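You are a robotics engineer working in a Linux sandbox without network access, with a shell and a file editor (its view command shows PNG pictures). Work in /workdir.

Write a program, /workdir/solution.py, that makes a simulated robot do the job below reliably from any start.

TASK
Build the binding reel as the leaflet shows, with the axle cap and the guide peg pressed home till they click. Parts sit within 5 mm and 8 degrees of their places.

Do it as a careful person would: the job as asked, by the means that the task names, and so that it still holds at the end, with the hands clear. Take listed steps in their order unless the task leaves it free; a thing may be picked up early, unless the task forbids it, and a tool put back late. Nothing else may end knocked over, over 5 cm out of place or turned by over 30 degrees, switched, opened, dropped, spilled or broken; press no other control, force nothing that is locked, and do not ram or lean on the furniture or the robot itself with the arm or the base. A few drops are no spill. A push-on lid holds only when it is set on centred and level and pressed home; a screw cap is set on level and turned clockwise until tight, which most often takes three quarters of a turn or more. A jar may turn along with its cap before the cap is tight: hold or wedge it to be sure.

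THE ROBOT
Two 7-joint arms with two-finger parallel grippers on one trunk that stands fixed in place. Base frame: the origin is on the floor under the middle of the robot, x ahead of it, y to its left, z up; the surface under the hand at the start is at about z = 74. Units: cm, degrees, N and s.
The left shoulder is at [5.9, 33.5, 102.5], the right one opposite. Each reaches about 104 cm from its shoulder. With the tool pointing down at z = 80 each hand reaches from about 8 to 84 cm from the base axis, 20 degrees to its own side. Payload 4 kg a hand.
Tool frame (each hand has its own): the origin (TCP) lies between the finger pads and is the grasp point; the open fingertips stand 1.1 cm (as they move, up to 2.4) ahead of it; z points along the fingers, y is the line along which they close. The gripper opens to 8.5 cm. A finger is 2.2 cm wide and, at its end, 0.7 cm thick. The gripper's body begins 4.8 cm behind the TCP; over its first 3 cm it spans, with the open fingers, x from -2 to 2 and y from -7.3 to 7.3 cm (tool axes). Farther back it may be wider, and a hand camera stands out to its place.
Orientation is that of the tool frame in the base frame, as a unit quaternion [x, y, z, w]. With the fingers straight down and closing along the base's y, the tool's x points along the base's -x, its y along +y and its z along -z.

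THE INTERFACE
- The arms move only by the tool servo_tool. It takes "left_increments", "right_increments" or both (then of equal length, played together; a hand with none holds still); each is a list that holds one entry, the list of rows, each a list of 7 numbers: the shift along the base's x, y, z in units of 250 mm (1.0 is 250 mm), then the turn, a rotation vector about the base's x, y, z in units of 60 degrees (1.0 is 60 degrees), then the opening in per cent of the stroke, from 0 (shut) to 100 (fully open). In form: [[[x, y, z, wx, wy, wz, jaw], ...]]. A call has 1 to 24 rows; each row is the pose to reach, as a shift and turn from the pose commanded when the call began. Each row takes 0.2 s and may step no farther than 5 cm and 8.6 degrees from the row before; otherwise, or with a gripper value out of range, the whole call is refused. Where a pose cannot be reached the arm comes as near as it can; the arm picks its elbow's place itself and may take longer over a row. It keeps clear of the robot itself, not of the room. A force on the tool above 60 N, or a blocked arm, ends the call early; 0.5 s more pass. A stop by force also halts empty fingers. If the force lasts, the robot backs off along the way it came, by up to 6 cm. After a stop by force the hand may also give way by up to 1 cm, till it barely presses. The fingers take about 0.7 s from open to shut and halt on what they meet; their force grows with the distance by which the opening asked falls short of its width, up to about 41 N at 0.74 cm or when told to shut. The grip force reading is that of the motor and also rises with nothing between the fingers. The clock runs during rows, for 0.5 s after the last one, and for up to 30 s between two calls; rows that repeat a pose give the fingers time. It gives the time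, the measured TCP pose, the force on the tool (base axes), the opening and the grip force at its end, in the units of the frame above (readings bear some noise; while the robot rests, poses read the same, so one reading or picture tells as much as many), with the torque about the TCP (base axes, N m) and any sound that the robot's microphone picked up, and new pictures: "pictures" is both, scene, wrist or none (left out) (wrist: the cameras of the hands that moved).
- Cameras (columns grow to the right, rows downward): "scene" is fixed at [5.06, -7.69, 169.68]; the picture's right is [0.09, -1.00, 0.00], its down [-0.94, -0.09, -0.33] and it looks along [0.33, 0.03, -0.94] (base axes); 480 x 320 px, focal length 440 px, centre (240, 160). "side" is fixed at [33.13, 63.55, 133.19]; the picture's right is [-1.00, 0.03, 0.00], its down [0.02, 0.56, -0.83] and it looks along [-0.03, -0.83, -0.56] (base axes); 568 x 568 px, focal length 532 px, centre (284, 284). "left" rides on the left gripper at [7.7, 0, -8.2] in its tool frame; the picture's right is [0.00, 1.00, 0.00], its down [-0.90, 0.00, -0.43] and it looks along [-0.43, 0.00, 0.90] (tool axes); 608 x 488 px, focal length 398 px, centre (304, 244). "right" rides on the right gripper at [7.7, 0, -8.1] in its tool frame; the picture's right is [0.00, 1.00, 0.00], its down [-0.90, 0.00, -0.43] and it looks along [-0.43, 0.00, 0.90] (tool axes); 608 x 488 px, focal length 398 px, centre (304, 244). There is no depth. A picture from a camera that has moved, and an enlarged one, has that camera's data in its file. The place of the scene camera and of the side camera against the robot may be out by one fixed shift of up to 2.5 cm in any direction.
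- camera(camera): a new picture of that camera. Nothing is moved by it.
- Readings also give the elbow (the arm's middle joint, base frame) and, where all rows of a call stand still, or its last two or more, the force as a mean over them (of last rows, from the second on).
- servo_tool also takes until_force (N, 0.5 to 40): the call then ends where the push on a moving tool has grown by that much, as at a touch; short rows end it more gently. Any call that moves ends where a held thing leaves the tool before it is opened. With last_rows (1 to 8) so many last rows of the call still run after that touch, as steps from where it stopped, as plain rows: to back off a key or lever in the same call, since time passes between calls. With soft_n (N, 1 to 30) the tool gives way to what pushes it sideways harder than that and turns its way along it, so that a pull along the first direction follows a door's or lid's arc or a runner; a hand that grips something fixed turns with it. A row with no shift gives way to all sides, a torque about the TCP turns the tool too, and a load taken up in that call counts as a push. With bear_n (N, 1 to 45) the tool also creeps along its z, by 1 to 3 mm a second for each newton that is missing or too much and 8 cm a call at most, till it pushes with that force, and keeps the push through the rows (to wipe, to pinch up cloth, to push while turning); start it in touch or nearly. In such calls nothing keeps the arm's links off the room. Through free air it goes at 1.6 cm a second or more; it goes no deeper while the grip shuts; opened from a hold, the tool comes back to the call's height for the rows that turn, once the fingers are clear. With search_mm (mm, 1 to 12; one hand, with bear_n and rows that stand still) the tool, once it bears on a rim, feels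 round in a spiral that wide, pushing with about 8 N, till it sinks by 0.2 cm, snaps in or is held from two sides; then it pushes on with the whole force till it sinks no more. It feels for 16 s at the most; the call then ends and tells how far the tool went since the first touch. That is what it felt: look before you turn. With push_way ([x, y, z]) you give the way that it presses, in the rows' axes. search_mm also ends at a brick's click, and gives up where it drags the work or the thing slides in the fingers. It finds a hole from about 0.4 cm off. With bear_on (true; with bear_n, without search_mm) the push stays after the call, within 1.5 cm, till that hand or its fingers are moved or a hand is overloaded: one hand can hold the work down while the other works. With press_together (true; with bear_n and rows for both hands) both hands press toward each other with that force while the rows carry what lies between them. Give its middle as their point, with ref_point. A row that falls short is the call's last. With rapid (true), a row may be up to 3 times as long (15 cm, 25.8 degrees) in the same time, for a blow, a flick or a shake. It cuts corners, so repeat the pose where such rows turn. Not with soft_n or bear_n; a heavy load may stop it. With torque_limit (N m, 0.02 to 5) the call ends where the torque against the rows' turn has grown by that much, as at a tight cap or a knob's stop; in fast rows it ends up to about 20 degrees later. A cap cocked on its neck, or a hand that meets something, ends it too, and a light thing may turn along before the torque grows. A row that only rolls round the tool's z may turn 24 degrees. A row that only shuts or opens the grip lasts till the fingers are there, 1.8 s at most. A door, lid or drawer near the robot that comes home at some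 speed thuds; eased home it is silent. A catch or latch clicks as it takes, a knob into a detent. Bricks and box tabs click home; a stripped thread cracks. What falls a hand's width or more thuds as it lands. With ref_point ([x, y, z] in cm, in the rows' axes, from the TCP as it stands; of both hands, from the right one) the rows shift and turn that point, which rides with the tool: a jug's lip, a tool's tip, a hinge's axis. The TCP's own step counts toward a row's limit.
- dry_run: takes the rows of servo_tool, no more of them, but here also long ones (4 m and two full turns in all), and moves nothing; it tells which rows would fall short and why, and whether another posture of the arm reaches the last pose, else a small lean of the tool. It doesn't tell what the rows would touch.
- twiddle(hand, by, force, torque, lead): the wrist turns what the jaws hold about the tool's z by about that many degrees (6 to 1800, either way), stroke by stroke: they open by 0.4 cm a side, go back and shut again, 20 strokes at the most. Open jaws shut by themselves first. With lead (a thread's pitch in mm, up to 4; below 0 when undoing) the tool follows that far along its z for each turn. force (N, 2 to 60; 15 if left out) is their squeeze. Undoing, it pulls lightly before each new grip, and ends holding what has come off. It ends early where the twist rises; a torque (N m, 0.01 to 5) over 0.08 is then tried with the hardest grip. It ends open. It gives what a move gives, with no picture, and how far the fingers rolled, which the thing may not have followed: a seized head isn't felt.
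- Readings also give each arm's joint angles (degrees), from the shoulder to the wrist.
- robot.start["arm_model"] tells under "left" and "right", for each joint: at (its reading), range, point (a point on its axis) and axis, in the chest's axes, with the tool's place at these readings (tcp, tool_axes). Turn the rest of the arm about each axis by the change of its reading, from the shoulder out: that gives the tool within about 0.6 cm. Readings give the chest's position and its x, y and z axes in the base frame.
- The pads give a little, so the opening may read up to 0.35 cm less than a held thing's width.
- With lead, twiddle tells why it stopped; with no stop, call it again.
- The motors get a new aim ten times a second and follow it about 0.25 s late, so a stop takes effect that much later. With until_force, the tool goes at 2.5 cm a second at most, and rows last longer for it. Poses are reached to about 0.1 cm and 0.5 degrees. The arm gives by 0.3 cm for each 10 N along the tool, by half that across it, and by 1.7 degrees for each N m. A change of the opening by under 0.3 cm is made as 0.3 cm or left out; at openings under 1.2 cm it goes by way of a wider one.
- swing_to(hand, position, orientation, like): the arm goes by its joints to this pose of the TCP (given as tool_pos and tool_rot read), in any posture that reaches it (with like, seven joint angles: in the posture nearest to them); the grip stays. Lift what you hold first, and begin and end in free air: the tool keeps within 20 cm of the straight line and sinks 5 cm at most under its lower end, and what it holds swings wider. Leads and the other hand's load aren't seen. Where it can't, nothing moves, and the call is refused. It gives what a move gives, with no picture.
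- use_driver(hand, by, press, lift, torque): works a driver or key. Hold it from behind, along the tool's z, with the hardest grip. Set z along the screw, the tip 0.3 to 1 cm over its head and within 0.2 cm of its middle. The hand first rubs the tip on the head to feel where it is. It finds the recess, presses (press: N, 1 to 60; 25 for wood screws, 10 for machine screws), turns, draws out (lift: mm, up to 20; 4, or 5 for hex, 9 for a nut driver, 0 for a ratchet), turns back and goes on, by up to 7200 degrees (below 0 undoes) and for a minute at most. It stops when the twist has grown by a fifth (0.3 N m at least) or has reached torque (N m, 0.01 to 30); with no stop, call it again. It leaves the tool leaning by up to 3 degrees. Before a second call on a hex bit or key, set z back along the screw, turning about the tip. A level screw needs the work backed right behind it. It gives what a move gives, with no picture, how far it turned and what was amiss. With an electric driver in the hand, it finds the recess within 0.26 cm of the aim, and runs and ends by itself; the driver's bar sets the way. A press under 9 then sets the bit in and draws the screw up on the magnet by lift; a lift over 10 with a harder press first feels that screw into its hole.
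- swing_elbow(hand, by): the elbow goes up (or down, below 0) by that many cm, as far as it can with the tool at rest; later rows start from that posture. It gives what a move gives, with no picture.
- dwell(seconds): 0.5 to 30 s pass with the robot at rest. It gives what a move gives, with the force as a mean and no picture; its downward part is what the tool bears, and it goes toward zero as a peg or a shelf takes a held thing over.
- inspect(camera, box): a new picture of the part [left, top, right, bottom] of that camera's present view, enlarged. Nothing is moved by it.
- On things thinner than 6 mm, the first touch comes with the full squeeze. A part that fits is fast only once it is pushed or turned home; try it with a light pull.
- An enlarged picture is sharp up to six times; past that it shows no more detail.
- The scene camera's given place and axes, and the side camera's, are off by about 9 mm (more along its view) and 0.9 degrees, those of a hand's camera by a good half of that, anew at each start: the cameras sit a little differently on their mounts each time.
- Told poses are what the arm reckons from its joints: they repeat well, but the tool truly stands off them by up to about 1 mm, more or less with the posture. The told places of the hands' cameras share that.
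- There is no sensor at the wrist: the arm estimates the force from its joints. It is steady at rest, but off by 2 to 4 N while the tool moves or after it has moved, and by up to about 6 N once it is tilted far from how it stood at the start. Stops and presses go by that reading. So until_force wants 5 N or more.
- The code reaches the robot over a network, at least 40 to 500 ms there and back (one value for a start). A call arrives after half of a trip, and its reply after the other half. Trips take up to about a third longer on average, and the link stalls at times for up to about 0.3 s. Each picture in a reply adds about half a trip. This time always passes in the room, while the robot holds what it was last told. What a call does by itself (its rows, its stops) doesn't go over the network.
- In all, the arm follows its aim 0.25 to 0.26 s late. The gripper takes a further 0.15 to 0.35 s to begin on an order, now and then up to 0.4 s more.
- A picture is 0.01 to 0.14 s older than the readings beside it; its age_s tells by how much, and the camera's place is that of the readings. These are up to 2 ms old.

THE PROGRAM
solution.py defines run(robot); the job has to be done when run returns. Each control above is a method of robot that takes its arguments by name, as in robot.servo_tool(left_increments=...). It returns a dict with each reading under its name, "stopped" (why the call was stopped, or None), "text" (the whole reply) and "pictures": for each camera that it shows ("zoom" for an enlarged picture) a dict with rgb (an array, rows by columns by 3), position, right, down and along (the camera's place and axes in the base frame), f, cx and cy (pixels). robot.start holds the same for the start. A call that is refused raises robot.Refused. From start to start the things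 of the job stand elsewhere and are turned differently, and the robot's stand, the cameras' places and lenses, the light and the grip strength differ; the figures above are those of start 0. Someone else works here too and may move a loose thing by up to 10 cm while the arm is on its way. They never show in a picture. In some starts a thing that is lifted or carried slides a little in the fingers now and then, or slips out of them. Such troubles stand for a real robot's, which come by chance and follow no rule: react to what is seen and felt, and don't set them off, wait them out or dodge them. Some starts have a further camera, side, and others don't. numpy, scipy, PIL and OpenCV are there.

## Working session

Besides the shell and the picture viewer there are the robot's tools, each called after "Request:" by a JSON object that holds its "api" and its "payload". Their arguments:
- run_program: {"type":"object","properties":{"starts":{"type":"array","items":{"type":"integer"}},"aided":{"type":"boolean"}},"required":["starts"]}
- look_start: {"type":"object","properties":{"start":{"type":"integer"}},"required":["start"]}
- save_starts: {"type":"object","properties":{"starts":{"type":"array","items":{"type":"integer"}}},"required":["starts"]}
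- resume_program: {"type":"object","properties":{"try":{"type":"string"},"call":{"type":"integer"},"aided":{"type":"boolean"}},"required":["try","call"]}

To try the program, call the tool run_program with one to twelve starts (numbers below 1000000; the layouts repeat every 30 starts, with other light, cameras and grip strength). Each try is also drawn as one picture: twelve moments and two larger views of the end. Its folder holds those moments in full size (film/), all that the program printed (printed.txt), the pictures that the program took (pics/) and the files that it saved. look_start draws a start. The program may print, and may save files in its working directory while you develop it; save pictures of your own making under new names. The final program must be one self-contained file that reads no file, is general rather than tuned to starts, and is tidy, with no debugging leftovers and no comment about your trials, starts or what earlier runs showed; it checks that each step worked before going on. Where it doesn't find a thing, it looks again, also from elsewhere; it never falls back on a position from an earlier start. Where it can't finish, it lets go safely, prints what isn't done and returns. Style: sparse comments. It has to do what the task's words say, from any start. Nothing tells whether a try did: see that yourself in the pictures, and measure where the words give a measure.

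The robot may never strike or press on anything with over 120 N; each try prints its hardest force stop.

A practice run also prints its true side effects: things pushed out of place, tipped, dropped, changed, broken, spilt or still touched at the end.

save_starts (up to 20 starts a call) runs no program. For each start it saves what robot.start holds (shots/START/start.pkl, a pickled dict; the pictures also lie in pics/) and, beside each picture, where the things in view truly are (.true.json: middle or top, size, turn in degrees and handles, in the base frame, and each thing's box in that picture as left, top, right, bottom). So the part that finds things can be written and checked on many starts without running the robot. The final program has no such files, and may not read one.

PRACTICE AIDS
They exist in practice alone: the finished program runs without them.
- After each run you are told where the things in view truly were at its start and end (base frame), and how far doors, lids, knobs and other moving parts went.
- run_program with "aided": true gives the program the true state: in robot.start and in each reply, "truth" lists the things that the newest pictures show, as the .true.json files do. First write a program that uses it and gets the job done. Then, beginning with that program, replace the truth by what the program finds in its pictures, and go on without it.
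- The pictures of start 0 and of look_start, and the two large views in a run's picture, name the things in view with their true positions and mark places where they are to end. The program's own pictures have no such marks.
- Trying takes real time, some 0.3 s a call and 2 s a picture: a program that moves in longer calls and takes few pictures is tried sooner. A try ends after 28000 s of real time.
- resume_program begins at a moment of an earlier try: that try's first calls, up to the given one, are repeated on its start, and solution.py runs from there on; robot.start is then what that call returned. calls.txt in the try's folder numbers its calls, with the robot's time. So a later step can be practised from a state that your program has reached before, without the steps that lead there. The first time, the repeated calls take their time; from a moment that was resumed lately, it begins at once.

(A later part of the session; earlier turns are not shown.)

```bash
cd /workdir; awk '/nudge peg/{f=1} f' runs/039_start13/trace.txt | grep -v -e "fit#" -e "plan peg" -e "refit" | sed 's/  */ /g; s/.truth.: .*//' | cut -c1-300 | head -42
```

```text
 953 1396.5 nudge peg
 953 1396.5 park left
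 956 1415.1 park -> True cpu0.0
 960 1424.5 travel right P[-3.7 -6.7 10.6] lean20 cam-150 j [ 48 38 -17 97 31 62 39] elbow y -9 28s cpu0.4
 962 1428.9 stop: stopped in row 11 (right hand): the force on the tool changed by as much as was asked; the commanded pose now 
 962 1428.9 servo {'until_force': 6} r [ 1.12 -10.67 4.05] F[-2. -1. 0.]
 963 1433.4 servo {'bear_n': 7, 'push_way': [0, 0, -1]} r [ -3.41 -10.47 3.85] F[-0. 1. 2.]
 964 1434.9 !! Trouble the peg lay awkwardly
 964 1434.9 free_hands
 964 1434.9 park left
 966 1436.0 park -> True cpu0.0
 966 1436.0 park right
 969 1441.9 park -> True cpu0.1
 969 1441.9 review peg
 975 1447.0 find peg . .
 975 1447.0 trace peg . . -> (0.88 P[-6.5 -7.5 0.6] lean153 cam-151) cpu1.1
 983 1461.2 trace peg . . -> (0.88 P[-6.5 -7.4 0.9] lean20 cam-151) cpu0.9
 983 1461.2 found peg [37.4 -2.08 75.67] x [-0.49 0.87 -0.03] z [ 0.31 0.14 -0.94] | truth [([37.4, -2.0, 75.6], -151.0, 89)]
 983 1461.2 mount peg
 983 1461.2 fetch peg
 983 1461.2 nudge peg
 988 1486.4 travel right P[-4. -6. 10.6] lean20 cam-150 j [ 47 38 -16 96 31 62 40] elbow y -9 25s cpu0.7
 990 1490.8 stop: stopped in row 11 (right hand): the force on the tool changed by as much as was asked; the commanded pose now 
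 990 1490.8 servo {'until_force': 6} r [ 0.75 -9.83 4.08] F[-2. 0. 2.]
 991 1495.9 servo {'bear_n': 7, 'push_way': [0, 0, -1]} r [-2.94 -9.78 3.09] F[ 7. -1. 5.]
 992 1496.8 !! Trouble the right hand fell short of its way. 
 992 1496.8 follow failed: from [61.4 45.5 6.9 96.5 17. 46.6 51.1] to P[-7.8 -5.9 10.2] lean19 cam-150 [60. 40. 0. 90. 19. 59. 49.] at P[-5.7 -4.9 3.2] lean19 cam-150 [61.4 45.5 6.8 96.3 16.9 47.3 51.1] other P[-14. -3.6 16.2] lean34 cam170
 993 1496.8 dry: right hand would fall short: row 1, 2, 3, 4 (row 1: the arm would meet the other arm; short by 1.8 cm and 0.0 degrees; another posture of th
 993 1496.8 dry {'stopped': None, 'right hand would fall short': 'row 1, 2, 3, 4 (row 1: the arm would meet the other arm; short by 1.8 cm and 0.0 degrees; another posture of the arm reaches the last pose)', 
 993 1496.8 free_hands
 993 1496.8 park left
 994 1498.1 !! Trouble the left hand fell short of its way. 
 994 1498.1 follow failed: from [ 3.8 24.5 -10. 116.4 -43.4 46.3 -60.2] to P[-14. -3.6 26.2] lean34 cam170 [ 12. 14. 0. 107. -39. 63. -72.] at P[-14. -3.6 16.2] lean34 cam170 [ 3.7 24.4 -10. 116.4 -43.4 46.4 -60.2] other P[-5.7 -4.9 3.2] lean19 cam-150
 995 1498.1 dry: left hand would fall short: row 1, 2, 3, 4, 5, 6 (row 1: the arm would meet the other arm; short by 1.7 cm and 0.0 degrees; no clear posture
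 995 1498.1 dry {'stopped': None, 'left hand would fall short': 'row 1, 2, 3, 4, 5, 6 (row 1: the arm would meet the other arm; short by 1.7 cm and 0.0 degrees; no clear posture reaches the last pose from here)', 
 995 1498.1 free_hands
 995 1498.1 park left
 996 1499.5 !! Trouble the left hand fell short of its way. 
 996 1499.5 follow failed: from [ 3.7 24.4 -10. 116.4 -43.4 46.4 -60.2] to P[-14. -3.6 26.2] lean34 cam170 [ 12. 15. 0. 107. -39. 63. -72.] at P[-14. -3.6 16.2] lean34 cam170 [ 3.7 24.4 -9.9 116.4 -43.4 46.4 -60.2] other P[-5.8 -4.9 3.2] lean19 cam-150
 997 1499.5 dry: left hand would fall short: row 1, 2, 3, 4, 5 (row 1: the arm would meet the other arm; short by 2.0 cm and 0.0 degrees; no clear posture re
 997 1499.5 dry {'stopped': None, 'left hand would fall short': 'row 1, 2, 3, 4, 5 (row 1: the arm would meet the other arm; short by 2.0 cm and 0.0 degrees; no clear posture reaches the last pose from here)', 
 997 1499.5 free_hands
```

```bash
cd /workdir; awk '/INJECT drop disc/{f=1} f' runs/039_start11/trace.txt | grep -E "found|!!|INJECT|plan |jaw|servo|nudge" | sed 's/  */ /g; s/, (\[49.4.*//' | cut -c1-170 | head -44; awk '/INJECT drop disc/{f=1} /mount roll/{f=0} f' runs/039_start9/trace.txt | grep -E "found|!!|INJECT|plan |jaw|servo|nudge|hunt" | sed 's/  */ /g' | cut -c1-200 | head -24
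```

```text
 311 526.3 INJECT drop disc P[-13.9 7.1 8.8] lean180 cam-0
 313 529.7 !! Trouble the disc slipped from the fingers
 341 588.5 found disc [47.79 15.23 76.66] x [ 0. -0.36 -0.93] z [-0.32 0.88 -0.34] | truth [([49.4, 25.9, 79.7], -55.0, 90), ([47.8, 15.3, 76.7], -90.0, 21)]
 341 588.5 plan disc P[-12.4 6.9 1.9] lean70 cam1 . (0 3.15 8.10) -> plan(left c3.0 w8.3) cpu0.3
 354 620.9 servo {'until_force': 9} l [-15.93 1.94 2.27] F[ 1. -1. -1.]
 361 631.9 !! Trouble the disc was not gripped
 381 664.5 found disc [47.93 14.58 76.82] x [-0. 0.39 0.92] z [-0.33 -0.87 0.37] | truth [([49.4, 25.9, 79.7], -55.0, 90), ([47.9, 14.7, 76.8], -90.0, 23)]
 381 664.5 plan disc P[-11.8 7. 2. ] lean112 cam-180 . (0 3.15 8.10) -> plan(left c3.0 w8.3) cpu0.2
 390 683.6 servo {'until_force': 9} l [-15.29 2.33 2.4 ] F[-0. -0. 1.]
 395 691.0 jaw left 7.00 -> 8.25
 400 702.4 !! Trouble the left hand has no free way
 466 775.3 !! Trouble the left hand has no free way
 468 779.5 servo {'until_force': 7} l [-14.58 2.23 2.64] F[-0. 0. 4.]
 489 814.4 found disc [48.01 14.3 76.9 ] x [-0. 0.41 0.91] z [ 0.25 -0.88 0.4 ] | truth [([49.4, 25.9, 79.7], 5.0, 90), ([47.9, 14.3, 76.9], -95.0, 24)]
 489 814.4 plan disc P[-11.5 7.1 2.1] lean114 cam-180 . (0 3.15 8.10) -> plan(left c3.0 w8.3) cpu0.2
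 500 840.1 servo {'until_force': 9} l [-14.81 1.71 2.34] F[0. 1. 1.]
 505 848.9 !! Trouble the disc was not gripped
 525 881.0 found disc [48.2 14.48 76.82] x [-0. 0.39 0.92] z [ 0.94 -0.31 0.13] | truth [([49.4, 25.9, 79.7], 5.0, 90), ([48.2, 14.6, 76.8], -94.0, 23)]
 525 881.0 plan disc P[-11.7 7.3 2. ] lean98 cam-180 . (0 3.15 8.10) -> plan(left c3.0 w8.3) cpu0.2
 531 893.9 servo {'until_force': 9} l [-15.29 2.67 2.51] F[ 1. -0. 1.]
 536 902.4 !! Trouble the disc was not gripped
 556 938.9 found disc [48.19 14.39 76.85] x [0. 0.4 0.92] z [-0.51 0.79 -0.35] | truth [([49.4, 25.9, 79.7], 5.0, 90), ([48.1, 14.5, 76.9], -90.0, 24)]
 556 938.9 plan disc P[-11.6 7.3 2.1] lean70 cam180 . (0 3.15 8.10) -> plan(left c3.0 w8.3) cpu0.2
 566 964.0 servo {'until_force': 9} l [-14.99 1.69 2.32] F[-0. 0. 0.]
 571 972.7 !! Trouble the disc was not gripped
 591 1007.1 found disc [48.44 14.58 76.83] x [-0. 0.4 0.92] z [-0.66 -0.69 0.3 ] | truth [([49.4, 25.9, 79.7], 5.0, 90), ([48.5, 14.5, 76.8], -93.0, 23)]
 591 1007.1 plan disc P[-11.8 7.5 2. ] lean107 cam-180 . (0 3.15 8.10) -> plan(left c3.0 w8.3) cpu0.2
 597 1020.3 servo {'until_force': 9} l [-15.2 2.53 2.51] F[0. 0. 1.]
 602 1029.2 !! Trouble the disc was not gripped
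 623 1068.9 found disc [48.3 14.36 76.86] x [ 0. -0.4 -0.91] z [-0.13 0.91 -0.4 ] | truth [([49.4, 25.9, 79.7], 5.0, 90), ([48.4, 14.4, 76.9], -87.0, 24)]
 623 1068.9 plan disc P[-11.6 7.4 2.1] lean66 cam0 . (0 3.15 8.10) -> plan(left c3.0 w8.3) cpu0.2
 634 1097.0 servo {'until_force': 9} l [-14.95 2.45 2.31] F[-1. -1. 1.]
 640 1106.9 !! Trouble the disc was not gripped
 660 1140.1 found disc [48.4 14.45 76.84] x [ 0. -0.4 -0.92] z [-0.9 -0.41 0.18] | truth [([49.4, 25.9, 79.7], 5.0, 90), ([48.4, 14.5, 76.8], -90.0, 24)]
 660 1140.1 plan disc P[-11.7 7.5 2. ] lean100 cam0 . (0 3.15 8.10) -> plan(left c3.0 w8.3) cpu0.2
 671 1168.0 servo {'until_force': 9} l [-14.94 3.57 2.31] F[ 1. 0. -1.]
 677 1178.1 !! Trouble the disc was not gripped
 697 1211.8 found disc [47.91 14.45 76.83] x [0. 0.4 0.92] z [-0.8 0.55 -0.24] | truth [([49.4, 25.9, 79.7], 5.0, 90), ([47.9, 14.5, 76.8], -89.0, 23)]
 697 1211.8 plan disc P[-11.7 7. 2. ] lean76 cam180 . (0 3.15 8.10) -> plan(left c3.0 w8.3) cpu0.2
 708 1239.4 servo {'until_force': 9} l [-15.09 1.83 2.29] F[-0. -0. 1.]
 713 1247.8 !! Trouble the disc was not gripped
 732 1279.6 found disc [48.06 14.04 76.94] x [ 0. -0.42 -0.91] z [ 0.69 -0.65 0.3 ] | truth [([49.4, 25.9, 79.7], 5.0, 90), ([48.0, 14.1, 77.0], -83.0, 25)]
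 732 1279.6 plan disc P[-11.3 7.2 2.1] lean108 cam0 . (0 3.15 8.10) -> plan(left c3.0 w8.3) cpu0.2
 740 1297.6 servo {'until_force': 9} l [-14.82 1.6 2.4 ] F[-0. 1. 1.]
 214 248.3 INJECT drop disc P[-13.9 -1. 5.1] lean155 cam-0
 216 253.2 !! Trouble the disc slipped from the fingers
 238 281.2 found disc [51.7 19.94 76.7 ] x [ 0.01 -0.37 -0.93] z [ 0.23 0.91 -0.36] | truth [([61.1, 31.6, 79.7], 22.0, 90), ([51.8, 19.9, 76.7], -89.0, 22)]
 238 281.2 INJECT nudge [51.7 19.9 76.7]
 238 281.2 nudge disc
 238 281.2 plan disc P[-15.6 -1. 1.9] lean69 cam-0 . () -> None cpu0.1
 238 281.2 plan disc P[-11.6 2.9 1.9] lean69 cam-0 . () -> plan(left c3.0 w8.3) cpu0.3
 242 292.9 servo {'until_force': 6} l [-9.43 -5.62 5.9 ] F[ 2. -1. 3.]
 243 297.2 servo {'bear_n': 7, 'push_way': [0, 0, -1]} l [-9.39 -1.25 5.79] F[ 0. -3. 8.]
 244 298.6 !! Trouble nudged
 263 323.2 found disc [56.34 20.42 76.62] x [ 0. -0.35 -0.94] z [-0.48 -0.83 0.3 ] | truth [([61.1, 31.6, 79.7], 22.0, 90), ([56.4, 20.3, 76.6], -94.0, 20)]
 263 323.2 plan disc P[-12. 3.6 1.8] lean108 cam-0 . (0 3.15 8.10) -> plan(left c3.0 w8.3) cpu0.3
 271 340.3 servo {'until_force': 9} l [-15.92 -0.7 2.25] F[ 0. -1. 1.]
 276 346.7 !! Trouble the disc was not gripped
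 296 374.1 found disc [55.96 19.1 76.92] x [ 0. -0.42 -0.91] z [-0.99 -0.14 0.06] | truth [([61.1, 31.6, 79.7], 22.0, 90), ([56.0, 19.1, 77.0], -92.0, 25)]
 296 374.1 plan disc P[-10.7 3.2 2.1] lean94 cam-1 . (0 3.15 8.10) -> plan(left c3.0 w8.3) cpu0.2
 307 395.1 servo {'until_force': 9} l [-14.7 -1.55 2.23] F[ 0. -1. 1.]
 311 399.5 jaw left 7.00 -> 8.35
 331 421.7 servo {'until_force': 8} r [10.69 0.01 11.47] F[ 1. -0. 1.]
 332 423.8 servo {'until_force': 8} l [-5.36 -0.64 7.64] F[ 3. 1. -1.]
 333 427.9 servo {'until_force': 8} l [-0.45 -0.54 7.61] F[ 0. -0. -1.]
```

```bash
cd /workdir; awk '/INJECT drop axle/{f=1} /mount disc/{f=0} f' runs/039_start13/trace.txt | grep -E "found|!!|plan |jaw|servo|measure|advance axle|push_home|release|watch" | sed 's/  */ /g; s/cpu.*//' | cut -c1-150 | head -60 | tail -52; echo; sed -n '/jaw left 7.00 -> 8.25/,/put_back/p' runs/039_start11/trace.txt | grep -v "fit#" | sed 's/  */ /g' | cut -c1-200 | head -24
```

```text
 284 440.7 !! Trouble the axle slipped from the fingers
 285 442.4 release
 310 478.4 found axle [ 42.71 -25.68 75.58] x [ 0.35 -0.94 0.04] z [0.94 0.35 0.04] | truth [([42.7, -25.6, 75.6], 21.0, 92)]
 310 478.4 plan axle P[11.8 -1.5 0.5] lean93 cam20 . (0 6.47 14.75) -> plan(right c3.0 w1.0) 
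 319 496.1 !! Trouble the axle is not where it was
 339 526.4 found axle [ 42.74 -25.7 75.59] x [ 0.35 -0.94 0.04] z [0.93 0.35 0.04] | truth [([42.7, -25.6, 75.6], 21.0, 92)]
 339 526.4 plan axle P[11.8 -1.5 0.5] lean92 cam21 . (0 6.47 14.75) -> plan(right c3.0 w1.0) 
 351 551.0 servo {'until_force': 9} r [21.11 -2.82 2.77] F[-2. 0. -0.]
 353 553.3 jaw right -0.30 -> 0.99
 353 553.3 watch axle
 362 566.1 watch axle
 364 566.1 measure axle 0.10 -> (14.83 0.24 4.30) 
 367 569.3 measure axle -> (13.20 0.25 1.10) 
 371 572.5 measure axle -> (13.08 0.02 0.71) 
 371 572.5 advance axle 11.40
 372 576.5 servo {'until_force': 8} r [18.21 -0.06 11.12] F[-2. -1. -2.]
 373 577.7 servo {'until_force': 8} r [17.93 -0.03 11.11] F[-0. -1. -2.]
 375 577.7 measure axle 0.50 -> (11.83 0.23 0.20) 
 388 603.0 !! Trouble the axle is not seen where it should be
 390 611.0 servo {'until_force': 15} r [21. -0.18 11.31] F[-3. -2. -3.]
 403 633.4 watch axle
 407 640.3 watch axle
 409 640.3 measure axle 0.10 -> (14.57 1.76 5.38) 
 416 646.8 measure axle -> (12.90 0.08 0.66) 
 419 648.5 measure axle -> (12.99 0.09 0.27) 
 423 651.3 measure axle -> (12.91 0.04 0.32) 
 423 651.3 advance axle 11.40
 424 654.6 servo {'until_force': 8} r [18.38 -0.22 11.4 ] F[-1. -0. -2.]
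 425 655.5 servo {'until_force': 8} r [18.11 -0.19 11.39] F[-2. 1. 1.]
 427 655.5 measure axle 0.50 -> (11.41 0.05 0.49) 
 431 659.0 measure axle -> (7.42 0.06 0.89) 
 435 661.7 measure axle -> (7.44 0.02 0.39) 
 435 661.7 advance axle 5.80
 436 665.0 servo {'until_force': 8} r [13.03 -0.11 11.59] F[ 0. -1. -2.]
 437 666.1 servo {'until_force': 8} r [12.51 -0.1 11.56] F[-1. -1. -3.]
 439 666.1 measure axle 0.50 -> (6.07 0.06 0.31) 
 439 666.1 advance axle 2.90
 440 669.3 servo {'until_force': 8} r [11.29 -0.15 11.54] F[-2. -0. -2.]
 441 671.4 servo {'until_force': 8} r [ 9.32 -0.1 11.58] F[-1. 0. -2.]
 443 671.4 measure axle 0.50 -> (2.60 0.04 0.28) 
 443 671.4 release
 447 675.1 measure axle 0.10 -> (2.87 0.05 0.37) 
 447 675.1 push_home axle
 453 686.3 servo {'until_force': 10} r [10.65 -0. 11.68] F[-3. -0. 1.]
 454 687.4 servo {'until_force': 10} r [10.5 -0.05 11.59] F[-1. -0. -0.]
 457 688.9 measure axle 0.10 -> (0.28 0.02 0.07) 

 395 691.0 jaw left 7.00 -> 8.25
 395 691.0 insert disc
 395 691.0 watch disc
 398 695.6 refit base . 0.10 -> True cpu0.3
 398 695.6 carry P[-6.7 5. 9.8] lean150 cam-0
 398 695.6 park right
 400 702.4 park -> True cpu0.0
 400 702.4 !! Trouble the left hand has no free way
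 400 702.4 travel left P[-7.9 4. 8. ] lean64 cam-139 j [ 43 43 25 105 -14 37 -100] elbow y 11 7s cpu2.7
 400 702.4 free_hands
 402 705.2 grip_is_good -> True cpu0.1
 402 705.2 park right
 404 707.8 park -> True cpu0.0
 404 707.8 review disc
 405 707.8 dry: right hand would fall short: row 10, 11 (row 10: the arm would meet the other arm; short by 0.5 cm and 3.0 degrees; no clear posture reaches
 406 707.8 dry: right hand would fall short: row 11, 12 (row 11: the arm would meet the other arm; short by 0.5 cm and 3.0 degrees; no clear posture reaches
 407 707.8 dry: right hand would fall short: row 11, 12 (row 11: the arm would meet the other arm; short by 0.5 cm and 3.0 degrees; no clear posture reaches
 408 707.8 dry: right hand would fall short: row 11, 12 (row 11: the arm would meet the other arm; short by 0.5 cm and 3.0 degrees; no clear posture reaches
 409 707.8 dry: right hand would fall short: row 11, 12 (row 11: the arm would meet the other arm; short by 0.5 cm and 3.0 degrees; no clear posture reaches
 410 707.8 dry: right hand would fall short: row 11, 12 (row 11: the arm would meet the other arm; short by 0.5 cm and 3.0 degrees; no clear posture reaches
 411 707.8 dry: right hand would fall short: row 9, 10 (row 9: the arm would meet the other arm; short by 0.4 cm and 2.0 degrees; no clear posture reaches t
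 412 707.8 dry: right hand would fall short: row 10 (row 10: the arm would meet the other arm; short by 4.4 cm and 17.0 degrees; no clear posture reaches th
 413 707.8 dry: right hand would fall short: row 10 (row 10: the arm would meet the other arm; short by 5.9 cm and 11.0 degrees; no clear posture reaches th
 414 707.8 dry: right hand would fall short: row 11 (row 11: the arm would meet the other arm; short by 7.2 cm and 5.0 degrees; no clear posture reaches the
```

```bash
cd /workdir && wc -l src/*.py && cat src/f_job.py
```

```text
  219 src/a_geom.py
  384 src/b_vision.py
  222 src/c_arm.py
  246 src/d_bench.py
  300 src/e_grip.py
  433 src/f_job.py
 1804 total


# ---------------------------------------------------------------- the job

STACK = (5.63, 3.7, 1.77, .25)  # middles of disc, roll, disc and cap, from the axle's tip
TIP = np.vstack([slab(.8, (-.7, 0), (.7, 0)), slab(1.1, (-.8, -.3), (.8, -.3), (-1.45, -1.3), (1.45, -1.3))]) + Z * 2.4


class Job(Handler):
    """Puts the parts together in the leaflet's order."""

    def __init__(self, robot):
        super().__init__(robot)
        self.order, self.done, self.spin, self.braced = [], set(), np.eye(4), False

    def seat(self, part):
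        """Where a part belongs, as the parts before it really stand."""
        base, index = self.base.world(), self.order.index(part)
        if part.name == 'upright':
            return base @ pose((SLOTS[index], 0, .6))
        if part.name == 'peg':
            return base @ pose(PEG_HOLE - Z * 1.4) @ STAND_UP
        inner, outer = (put(upright.world(), Z * BORE_HEIGHT) for upright in self.order[:2])
        if part.name == 'axle':
            along = unit(outer - inner) if part.parent is self.base else base[:3, 0]
            if self.held and (part.world(self.tools)[:3, 3] - outer) @ along < -2.5:
                outer = inner + along * (SLOTS[1] - SLOTS[0])  # the outer upright may ride on the axle
            level = pose(turn=turn_onto(base[:3, 0], along)) @ base
            return moved(level, outer + along * (.75 - SHAFT) - level[:3, 3])
        axle = self.order[2].world()
        level = pose(turn=turn_onto(base[:3, 0], axle[:3, 0])) @ base
        return moved(level, put(axle, X * (STACK[index - 3] - self.offset(self.order[2])[0])) - level[:3, 3])

    def stages(self, part):
        """The stages of going in; for parts on the axle, the aim is taken just off its tip."""
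        stages = KINDS[part.name].stages
        if part not in self.order[3:7]:
            return stages
        mouth = STACK[self.order.index(part) - 3] + part.shape.corners[:, 0].max()
        return [(mouth + hover, inside) for hover, inside in stages]

    def offset(self, part):
        """How far the part is short of its seat, how far to the side, and how far turned."""
        kind, rel = KINDS[part.name], inv(self.seat(part)) @ part.world(self.tools)
        short = -rel[:3, 3] @ kind.way
        turn = angle(rel[:3, :3] @ kind.way, kind.way)
        if part.name == 'upright':
            turn = max(turn, 90 - abs(angle(rel[:3, 0], X) - 90))
        return short, norm(rel[:3, 3] + short * kind.way), turn

    def station(self, part, short):
        return self.carrying(self.seat(part) @ self.spin @ pose(-short * KINDS[part.name].way))

    def slack(self, pushed=0.):
        slack = {self.base: np.array([.12 + pushed, .12 + pushed / 3, 0, 0, 0, .4 + 2 * pushed])}
        slack.update({body: np.array(PLAY[body.name]) for body in self.on(self.base)})
        for body in set(slack) & set(self.order[2:]):
            slack[body][0] += pushed
        if self.held:
            slack[self.held.frame] = IN_HAND
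        return slack

    def focus(self, part, short):
        """The middle and size of what has to be seen while a part goes in."""
        P = self.seat(part) @ pose(-short * KINDS[part.name].way)
        centre, size = {'upright': (Z * 3.5, 7.5), 'axle': (X * 4.5, 9), 'disc': (X * 1.5, 6), 'roll': (X * 2, 6),
                        'cap': (X * 2, 5), 'peg': (-X * 2, 5.5)}[part.name]
        return put(P, centre), size

    def watch(self, part, elsewhere=False):
        """Sets the free hand where its camera best completes that of the working hand."""
        hand, other = self.held.hand, OTHER[self.held.hand]
        hovers = [hover for hover, _ in self.stages(part) if hover]
        visits = [self.station(part, short) for short in (hovers[0] + 1.5, hovers[-1], 0)]
        visits += [visits[-1] @ pose(-Z * 7)] + line(moved(self.tools[hand], Z * 3), moved(visits[0], Z * 3), 6, 90)
        across = np.eye(3) - np.outer(*[self.seat(part)[:3, :3] @ KINDS[part.name].way] * 2)
        target = self.base if part.name in ('upright', 'peg') else self.order[0 if part.name == 'axle' else 2]

        def merit(T):
            doubts = []
            for hover in hovers:
                tools = {hand: self.station(part, hover), other: T}
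                views = [self.imagine(h, tools, self.openings) for h in (hand, other)]
                fit = Fit(views, self.things, self.slack(), [part]).forecast()
                doubt = fit.doubt(part, target, part.world(tools)[:3, 3], tools)
                doubts.append(np.trace(across @ doubt @ across) + .2 * np.trace(doubt))
            seen = views[1].shows(put(part.world(tools), part.shape.skin[::8]), []).mean()
            return .6 * seen - np.log(max(doubts)) / 2 + elsewhere * min(apart(T, self.tools[other])[0] / 15, 1)

        self.set_jaw(other, 0)
        self.vantage(other, self.focus(part, np.mean(hovers))[0], 29, merit, visits)

    def centre(self, part):
        """Takes a part that has been put in to be in line with its seat."""
        seat = self.seat(part)
        rel = inv(seat) @ part.world()
        turn = Z * 180 * (rel[0, 0] < 0) if part.name == 'upright' else X * roll_of(rel)
        if part.name == 'axle' and abs(roll_of(rel)) > 25:
            turn = turn * 0  # the crank swings down
        sag = Z * {'axle': .05, 'disc': .1, 'roll': .15}.get(part.name, 0)
        short = max(self.offset(part)[0], -.15)
        part.rest_on(self.base, seat @ pose(-short * KINDS[part.name].way - sag, turn))

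    def measure(self, part, pushed=0.):
        """Fits the part and the assembly in pictures from both hands, if need be from other places."""
        centre, size = self.focus(part, self.offset(part)[0])
        views = [self.look(hand, centre, size) for hand in HANDS]
        for body in self.order:
            if body.parent is self.base:
                self.centre(body)
        for wider, tries, enough in ((1, 1, .8), (2, 3, GOOD), (3, 3, GOOD)):
            if wider == 3:
                self.unbrace()
                for hand in [OTHER[self.held.hand]] if self.held else HANDS:
                    views.append(self.regard(hand, put(part.world(self.tools), part.shape.skin[::8]), 28, views))
            slack = self.slack(pushed)
            starts = {frame: frame.local for frame in slack}
            for frame in (self.base, self.held.frame if self.held else part):
                slack[frame] = slack[frame] * wider
            fit = best_fit(views, self.things, slack, [part], (.25, .12, .05)[wider == 1:], tries)
            if (min(fit.quality[part] + .1 * (part.name == 'axle'), fit.quality[self.base]) > enough
                    and fit.extent[part] > 1.5 * part.shape.radius):
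                if self.held and part.name == 'axle' and 6.6 < self.offset(part)[0] < 10:
                    self.thread(part)
                return self.offset(part)
            for frame, local in starts.items():
                frame.local = local
        raise Trouble(f'the {part.name} is not seen where it should be')

    def thread(self, axle):
        """Takes the height of the shiny shaft, which is hard to see, from the bore that it runs through."""
        P, grip = axle.world(self.tools), self.held.frame.world(self.tools)
        bore, pivot = put(self.order[1].world(), Z * BORE_HEIGHT), grip[:3, 3]
        shaft = put(P, X * put(inv(P), bore)[0])
        rise = (bore - shaft)[2] - np.clip((bore - shaft)[2], -.03, .03)
        turn = pose(pivot, turn_onto(shaft - pivot, shaft + Z * rise - pivot)) @ pose(-pivot)
        self.held.frame.local = inv(self.tools[self.held.hand]) @ turn @ grip

    def align(self, part, hover):
        """Lines the held part up with its seat; where the pictures keep disagreeing, looks from elsewhere."""
        kind, hand = KINDS[part.name], self.held.hand
        for attempt in range(6):
            if attempt == 3:
                self.watch(part, elsewhere=True)
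                self.measure(part)
            if kind.seats is ROLLS:
                self.spin = spin(X, roll_of(inv(self.seat(part)) @ part.world(self.tools)))
            tip = part.world({hand: np.eye(4)})[:3, 3]
            self.settle(hand, self.station(part, hover), tip, self.way(part), kind.fine * .7)
            short, aside, turn = self.measure(part)
            if max(aside, turn / 20, abs(short - hover) / 5) < kind.fine * (1.2 + attempt / 3):
                return

    def way(self, part):
        return self.seat(part)[:3, :3] @ KINDS[part.name].way

    def insert(self, part):
        hand, grip, stages = self.held.hand, self.held.grip, self.stages(part)
        self.watch(part)
        if not self.refit(self.base, [self.look(OTHER[hand])], .1):
            raise Trouble('the base is not where it was')
        self.carry(self.seat(part) @ self.spin @ pose(-(stages[0][0] + 1.8) * KINDS[part.name].way))
        self.watch(part)
        self.measure(part, .1)
        for hover, inside in stages:
            inside = max(inside, grip.short)
            for attempt in range(4):
                if attempt:
                    self.watch(part, elsewhere=True)
                if hover:
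                    self.align(part, hover)
                if part in self.order[3:7]:
                    self.brace([self.station(part, 0), self.station(part, 0) @ pose(-Z * 7)])
                began = self.offset(part)[0]
                if self.advance(part, inside) < inside + max(.42 * (began - inside), .35):
                    break
                self.shift(hand, -self.way(part) * max((hover or began) + .2 - self.offset(part)[0], .5), .5)
                self.unbrace()
            else:
                raise Trouble(f'the {part.name} does not go in')
        if part.name == 'cap':
            self.brace([self.tools[hand]])
        if part.name in ('cap', 'peg'):
            self.snap(part, hand)
        short = .4 * (not self.clicked) if part.name in ('cap', 'peg') else self.offset(part)[0]
        self.release()
        self.assume(part, short)
        self.unbrace()

    def brace(self, visits=()):
        """Sets the right hand against the crank, so that the axle cannot be pushed out."""
        if self.braced:
            return
        axle = self.order[2]
        way, stroke = self.way(axle), max(self.offset(axle)[0], 0)
        self.reach_for(['right'], axle, way, stroke, visits)
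        self.shift('right', way * (stroke + .25), .15, until_force=8)
        self.assume(axle, 0)
        self.braced = True

    def unbrace(self):
        if self.braced:
            self.braced = False
            self.back_off('right', self.way(self.order[2]))

    def back_off(self, hand, way):
        away = moved(self.tools[hand], -way * 1.5)
        self.follow(hand, line(self.tools[hand], away, 2) + line(away, away @ pose(-Z * 5), 2))

    def advance(self, part, inside):
        """Moves the held part straight in; gives how far it is then short of home."""
        hand, way = self.held.hand, self.way(part)
        stroke = self.offset(part)[0] - inside
        if way[2] > -.5:
            if self.shift(hand, way * min(stroke, 1.2), .15, until_force=8) and stroke > 1.2:
                self.shift(hand, way * (self.offset(part)[0] - inside), .3, until_force=8)
            return self.measure(part, .1 if self.braced else .5)[0]
        self.shift(hand, way * (stroke + .1), .12, until_force=7)
        if self.offset(part)[0] > inside + .5:
            self.servo({hand: [self.tools[hand]]}, bear_n=10, search_mm=3)
            if self.offset(part)[0] < stroke + inside - .5:
                self.shift(hand, way * max(self.offset(part)[0] - inside + .1, 0), .12, until_force=7)
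        return self.measure(part)[0]

    def reach_for(self, hands, part, way, stroke, visits=()):
        """Brings a hand's shut fingertips to 0.3 cm off a part, to push it that way; gives the hand."""
        point = part.world()[:3, 3] + self.seat(part)[:3, :3] @ {
            'upright': Z * 11.2, 'axle': X * 13.55, 'disc': (-.32, 0, 1.6), 'roll': (-1.6, 0, 1.4), 'cap': -X,
            'peg': -X * 7.2}[part.name]
        if way[2] < -.5:
            poses = [downward(azimuth, lean) for azimuth in range(0, 360, 30) for lean in (0, 15, -15)]
        else:
            heading = np.degrees(np.arctan2(-way[1], -way[0]))
            poses = [spin(way, tilt) @ downward(heading, lean) @ spin(Z, roll)
                     for lean, roll, tilt in product((10, 20, 28, 45), range(0, 360, 90), (0, 15, -15))]
        itself, options = [(part.shape, part.world(self.tools), 0)], []
        for hand in hands:
            things = self.obstacles([part]) + [item for T in visits for item in self.loaded(OTHER[hand], T, 1.5)]
            for T in poses:
                ahead = put(T, TIP) @ way
                T = moved(T, point - put(T, TIP[ahead > ahead.max() - .02].mean(0)))
                if self.strain(hand, T) < 4 and clearance(hand_at(moved(T, -way * .8), 0), itself, .6) > .5:
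                    gap = min(clearance(hand_at(moved(T, way * d), 0), things, 2.5) for d in (-2, 0, stroke))
                    room = min([clearance(hand_at(T, 0), self.loaded(OTHER[hand], V), 6) for V in visits] + [6])
                    if gap > .1:
                        options.append((self.strain(hand, T) - 2 * min(gap, .6) - room / 4 + hands.index(hand), hand, T))
        if not options:
            raise Trouble(f'the {part.name} cannot be reached for a push')
        _, hand, T = min(options, key=lambda option: option[0])
        self.set_jaw(hand, 0)
        self.travel(hand, moved(T, -way * 2))
        self.settle(hand, moved(T, -way * .3), Z * 2, way, .07)
        return hand

    def push_home(self, part):
        hands = sorted(HANDS, key=lambda hand: hand != KINDS[part.name].hand)
        way, stroke = self.way(part), self.offset(part)[0]
        if part in self.order[3:7]:
            hands = hands[:1]
            self.brace([moved(downward(0, 0), self.middle(part))])
        hand = self.reach_for(hands, part, way, stroke)
        if part.name in ('cap', 'peg'):
            self.snap(part, hand, .3)
        else:
            self.shift(hand, way * (stroke + .4), .15, until_force=10)
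        self.assume(part, 0)
        self.back_off(hand, way)
        self.unbrace()

    def snap(self, part, hand, gap=0.):
        """Presses the cap or the peg straight on till it clicks; a bracing hand presses back as much."""
        way, stroke = self.way(part), max(self.offset(part)[0], 0) + gap
        ways = {hand: way, 'right': -way} if self.braced else {hand: way}
        began, rest, aims, force = self.tools, self.forces, dict(self.tools), 0
        for _ in range(45):
            goals = {}
            for h, push in ways.items():
                now = self.tools[h]
                ahead = (now - began[h])[:3, 3] @ push + .18 * (h == hand or force > 4)
                goals[h] = between(now, moved(began[h], push * ahead), .75)
                aims[h] = likewise(aims[h], now, goals[h])
            home = self.clicked
            self.servo({h: [goal] * 2 for h, goal in goals.items()})
            force = max((rest[h] - self.forces[h]) @ ways[h] for h in ways)
            closed = sum((self.tools[h] - began[h])[:3, 3] @ ways[h] for h in ways)
            if home or self.stopped or force > 48 or closed > stroke + .45:
                break
        if not self.stopped:
            slack = {h: likewise(self.tools[h], aims[h], self.tools[h]) for h in ways}
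            self.servo({h: [between(self.tools[h], slack[h], k / 4) for k in range(1, 5)] for h in ways})

    def assume(self, part, short):
        part.rest_on(self.base, moved(part.world(), self.way(part) * (self.offset(part)[0] - short)))

    def secure(self, part):
        """Checks a part that has been put in, and pushes it the rest of the way."""
        for _ in range(4):
            short = self.measure(part, .1)[0]
            if short < KINDS[part.name].home + .2 * self.clicked and (self.clicked or part.name not in ('cap', 'peg')):
                return
            self.push_home(part)
        raise Trouble(f'the {part.name} is not home')

    def fetch(self, part):
        """Grips a part so that it can go in; if no grip does, lays it another way instead."""
        kind, hover = KINDS[part.name], self.stages(part)[0][0]
        seats, strokes = [self.seat(part) @ turn for turn in kind.seats], (0, hover / 2, hover + 1.8)
        plan = self.plan(part, part.world(), seats, strokes)
        if plan:
            self.take(part, plan)
            self.spin, self.clicked = kind.seats[plan.after], False
            return
        free = self.free_poses(part)
        for goals in ([T for T in free if self.plan(part, T, seats, strokes)], free):
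            plan = self.plan(part, part.world(), goals, ())
            if plan:
                self.take(part, plan)
                self.set_down(goals[plan.after])
                break
        else:
            self.nudge(part)
        raise Trouble(f'the {part.name} lay awkwardly')

    def set_base(self):
        """Brings the base to the middle of the board, with its slots to the right."""
        distance, turn = apart(self.base.local, WORK_PLACE)
        if distance < 6 and turn < 15:
            return
        goal = self.board.local @ WORK_PLACE
        plan = self.plan(self.base, self.base.world(), [goal], (0,))
        if not plan:
            raise Trouble('there is no grip on the base')
        self.take(self.base, plan)
        self.set_down(goal)
        if not self.refit(self.base, [self.look(plan.hand)], .6):
            raise Trouble('the base is not where it was set down')

    def mount(self, part):
        if not self.held and not self.on(self.base):
            self.set_base()
        if not self.held and part.parent is not self.base:
            self.fetch(part)
        if self.held:
            self.insert(part)
        self.secure(part)

    def review(self, part):
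        """Looks the board over, and finds out anew where the holders, the base and the part are."""
        loose = not self.held and part.parent not in self.things
        views = self.overlook(put(self.board.local, grid((-28, 29, 8), (-13, 14, 13), (2, 3))), 46)
        things, self.things = self.things, [body for body in self.things if body is not part or not loose]
        for stand in self.on(self.board):
            if not self.refit(stand, views, .4):
                self.hunt_stand(stand, views)
        self.things = things
        if not self.held:
            holder, place = self.packed[part]
            self.find(part, views, [part.world(), holder.world() @ place, self.seat(part)])
            short, aside, turn = self.offset(part)
            if short < self.stages(part)[-1 - (part.name == 'axle')][0] - .6 and aside < .7 and turn < 25:
                part.rest_on(self.base, part.world())
            elif norm(self.middle(part) - put(holder.world() @ place, part.shape.middle)) < .6:
                part.rest_on(holder, part.world())

    def free_hands(self, keep):
        """Draws the hands out of the work; a held part is put back, unless it may be kept and sits well."""
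        if self.held:
            hand, part = self.held.hand, self.held.part
            self.read(self.robot.dwell(seconds=1))
            if self.emptied() or self.clicked:
                self.release()
            elif part is not self.base:
                short, aside, _ = self.offset(part)
                if aside < 1.5 and short < self.stages(part)[0][0] + 1:
                    self.shift(hand, -self.way(part) * (self.stages(part)[0][0] + 1.8 - short), .4, until_force=15)
        self.unbrace()
        if self.held and not (keep and self.held.part is not self.base and self.grip_is_good()):
            self.put_back()
        for hand in HANDS:
            if not self.holds(hand):
                self.park(hand)

    def misfits(self):
        """Looks the whole reel over; gives the parts that do not seem to be in their places."""
        views = self.overlook(put(self.base.world(), grid((-7, 12, 3), (-6, 7, 4), (3, 14, 5))), 32)
        fit = best_fit(views, self.things, self.slack(.1))
        return [part for part in self.order if max(self.offset(part)[:2]) > .45 or self.offset(part)[2] > 7
                or (fit.quality[part] < .4 and fit.extent[part] > 2 * part.shape.radius)]

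    def persist(self, part):
        """Mounts a part; after each setback, takes stock and goes on from there."""
        self.setbacks, self.clicked = 0, part in self.done
        self.done -= {part}
        while part not in self.done:
            try:
                if self.setbacks:
                    self.free_hands(keep=self.setbacks % 2)
                    self.review(part)
                self.mount(part)
                self.done.add(part)
            except Exception as trouble:
                self.setbacks += 1
                if self.setbacks > 11:
                    raise
                print(f'Trying again: {trouble}')

    def build(self):
        self.survey()
        uprights, axle, discs, roll, cap, peg = ([b for b in self.things if b.name == name]
                                                 for name in ('upright', 'axle', 'disc', 'roll', 'cap', 'peg'))
        self.order = uprights + axle + discs[:1] + roll + discs[1:] + cap + peg
        self.assemble()

    def assemble(self):
        for part in self.order[len(self.done):]:
            self.persist(part)
        for part in self.misfits():
            self.persist(part)


def run(robot):
    job = Job(robot)
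    try:
        job.build()
        print('The reel is built.')
    except Exception as trouble:
        missing = [part.name for part in job.order if part not in job.done]
        print(f'Stopped: {trouble}. Not fitted:', ', '.join(missing) or ('none' if job.order else 'all parts'))
    for _ in range(3):
        try:
            return job.free_hands(keep=False)
        except Exception as trouble:
            print(f'The hands are not clear: {trouble}')
```

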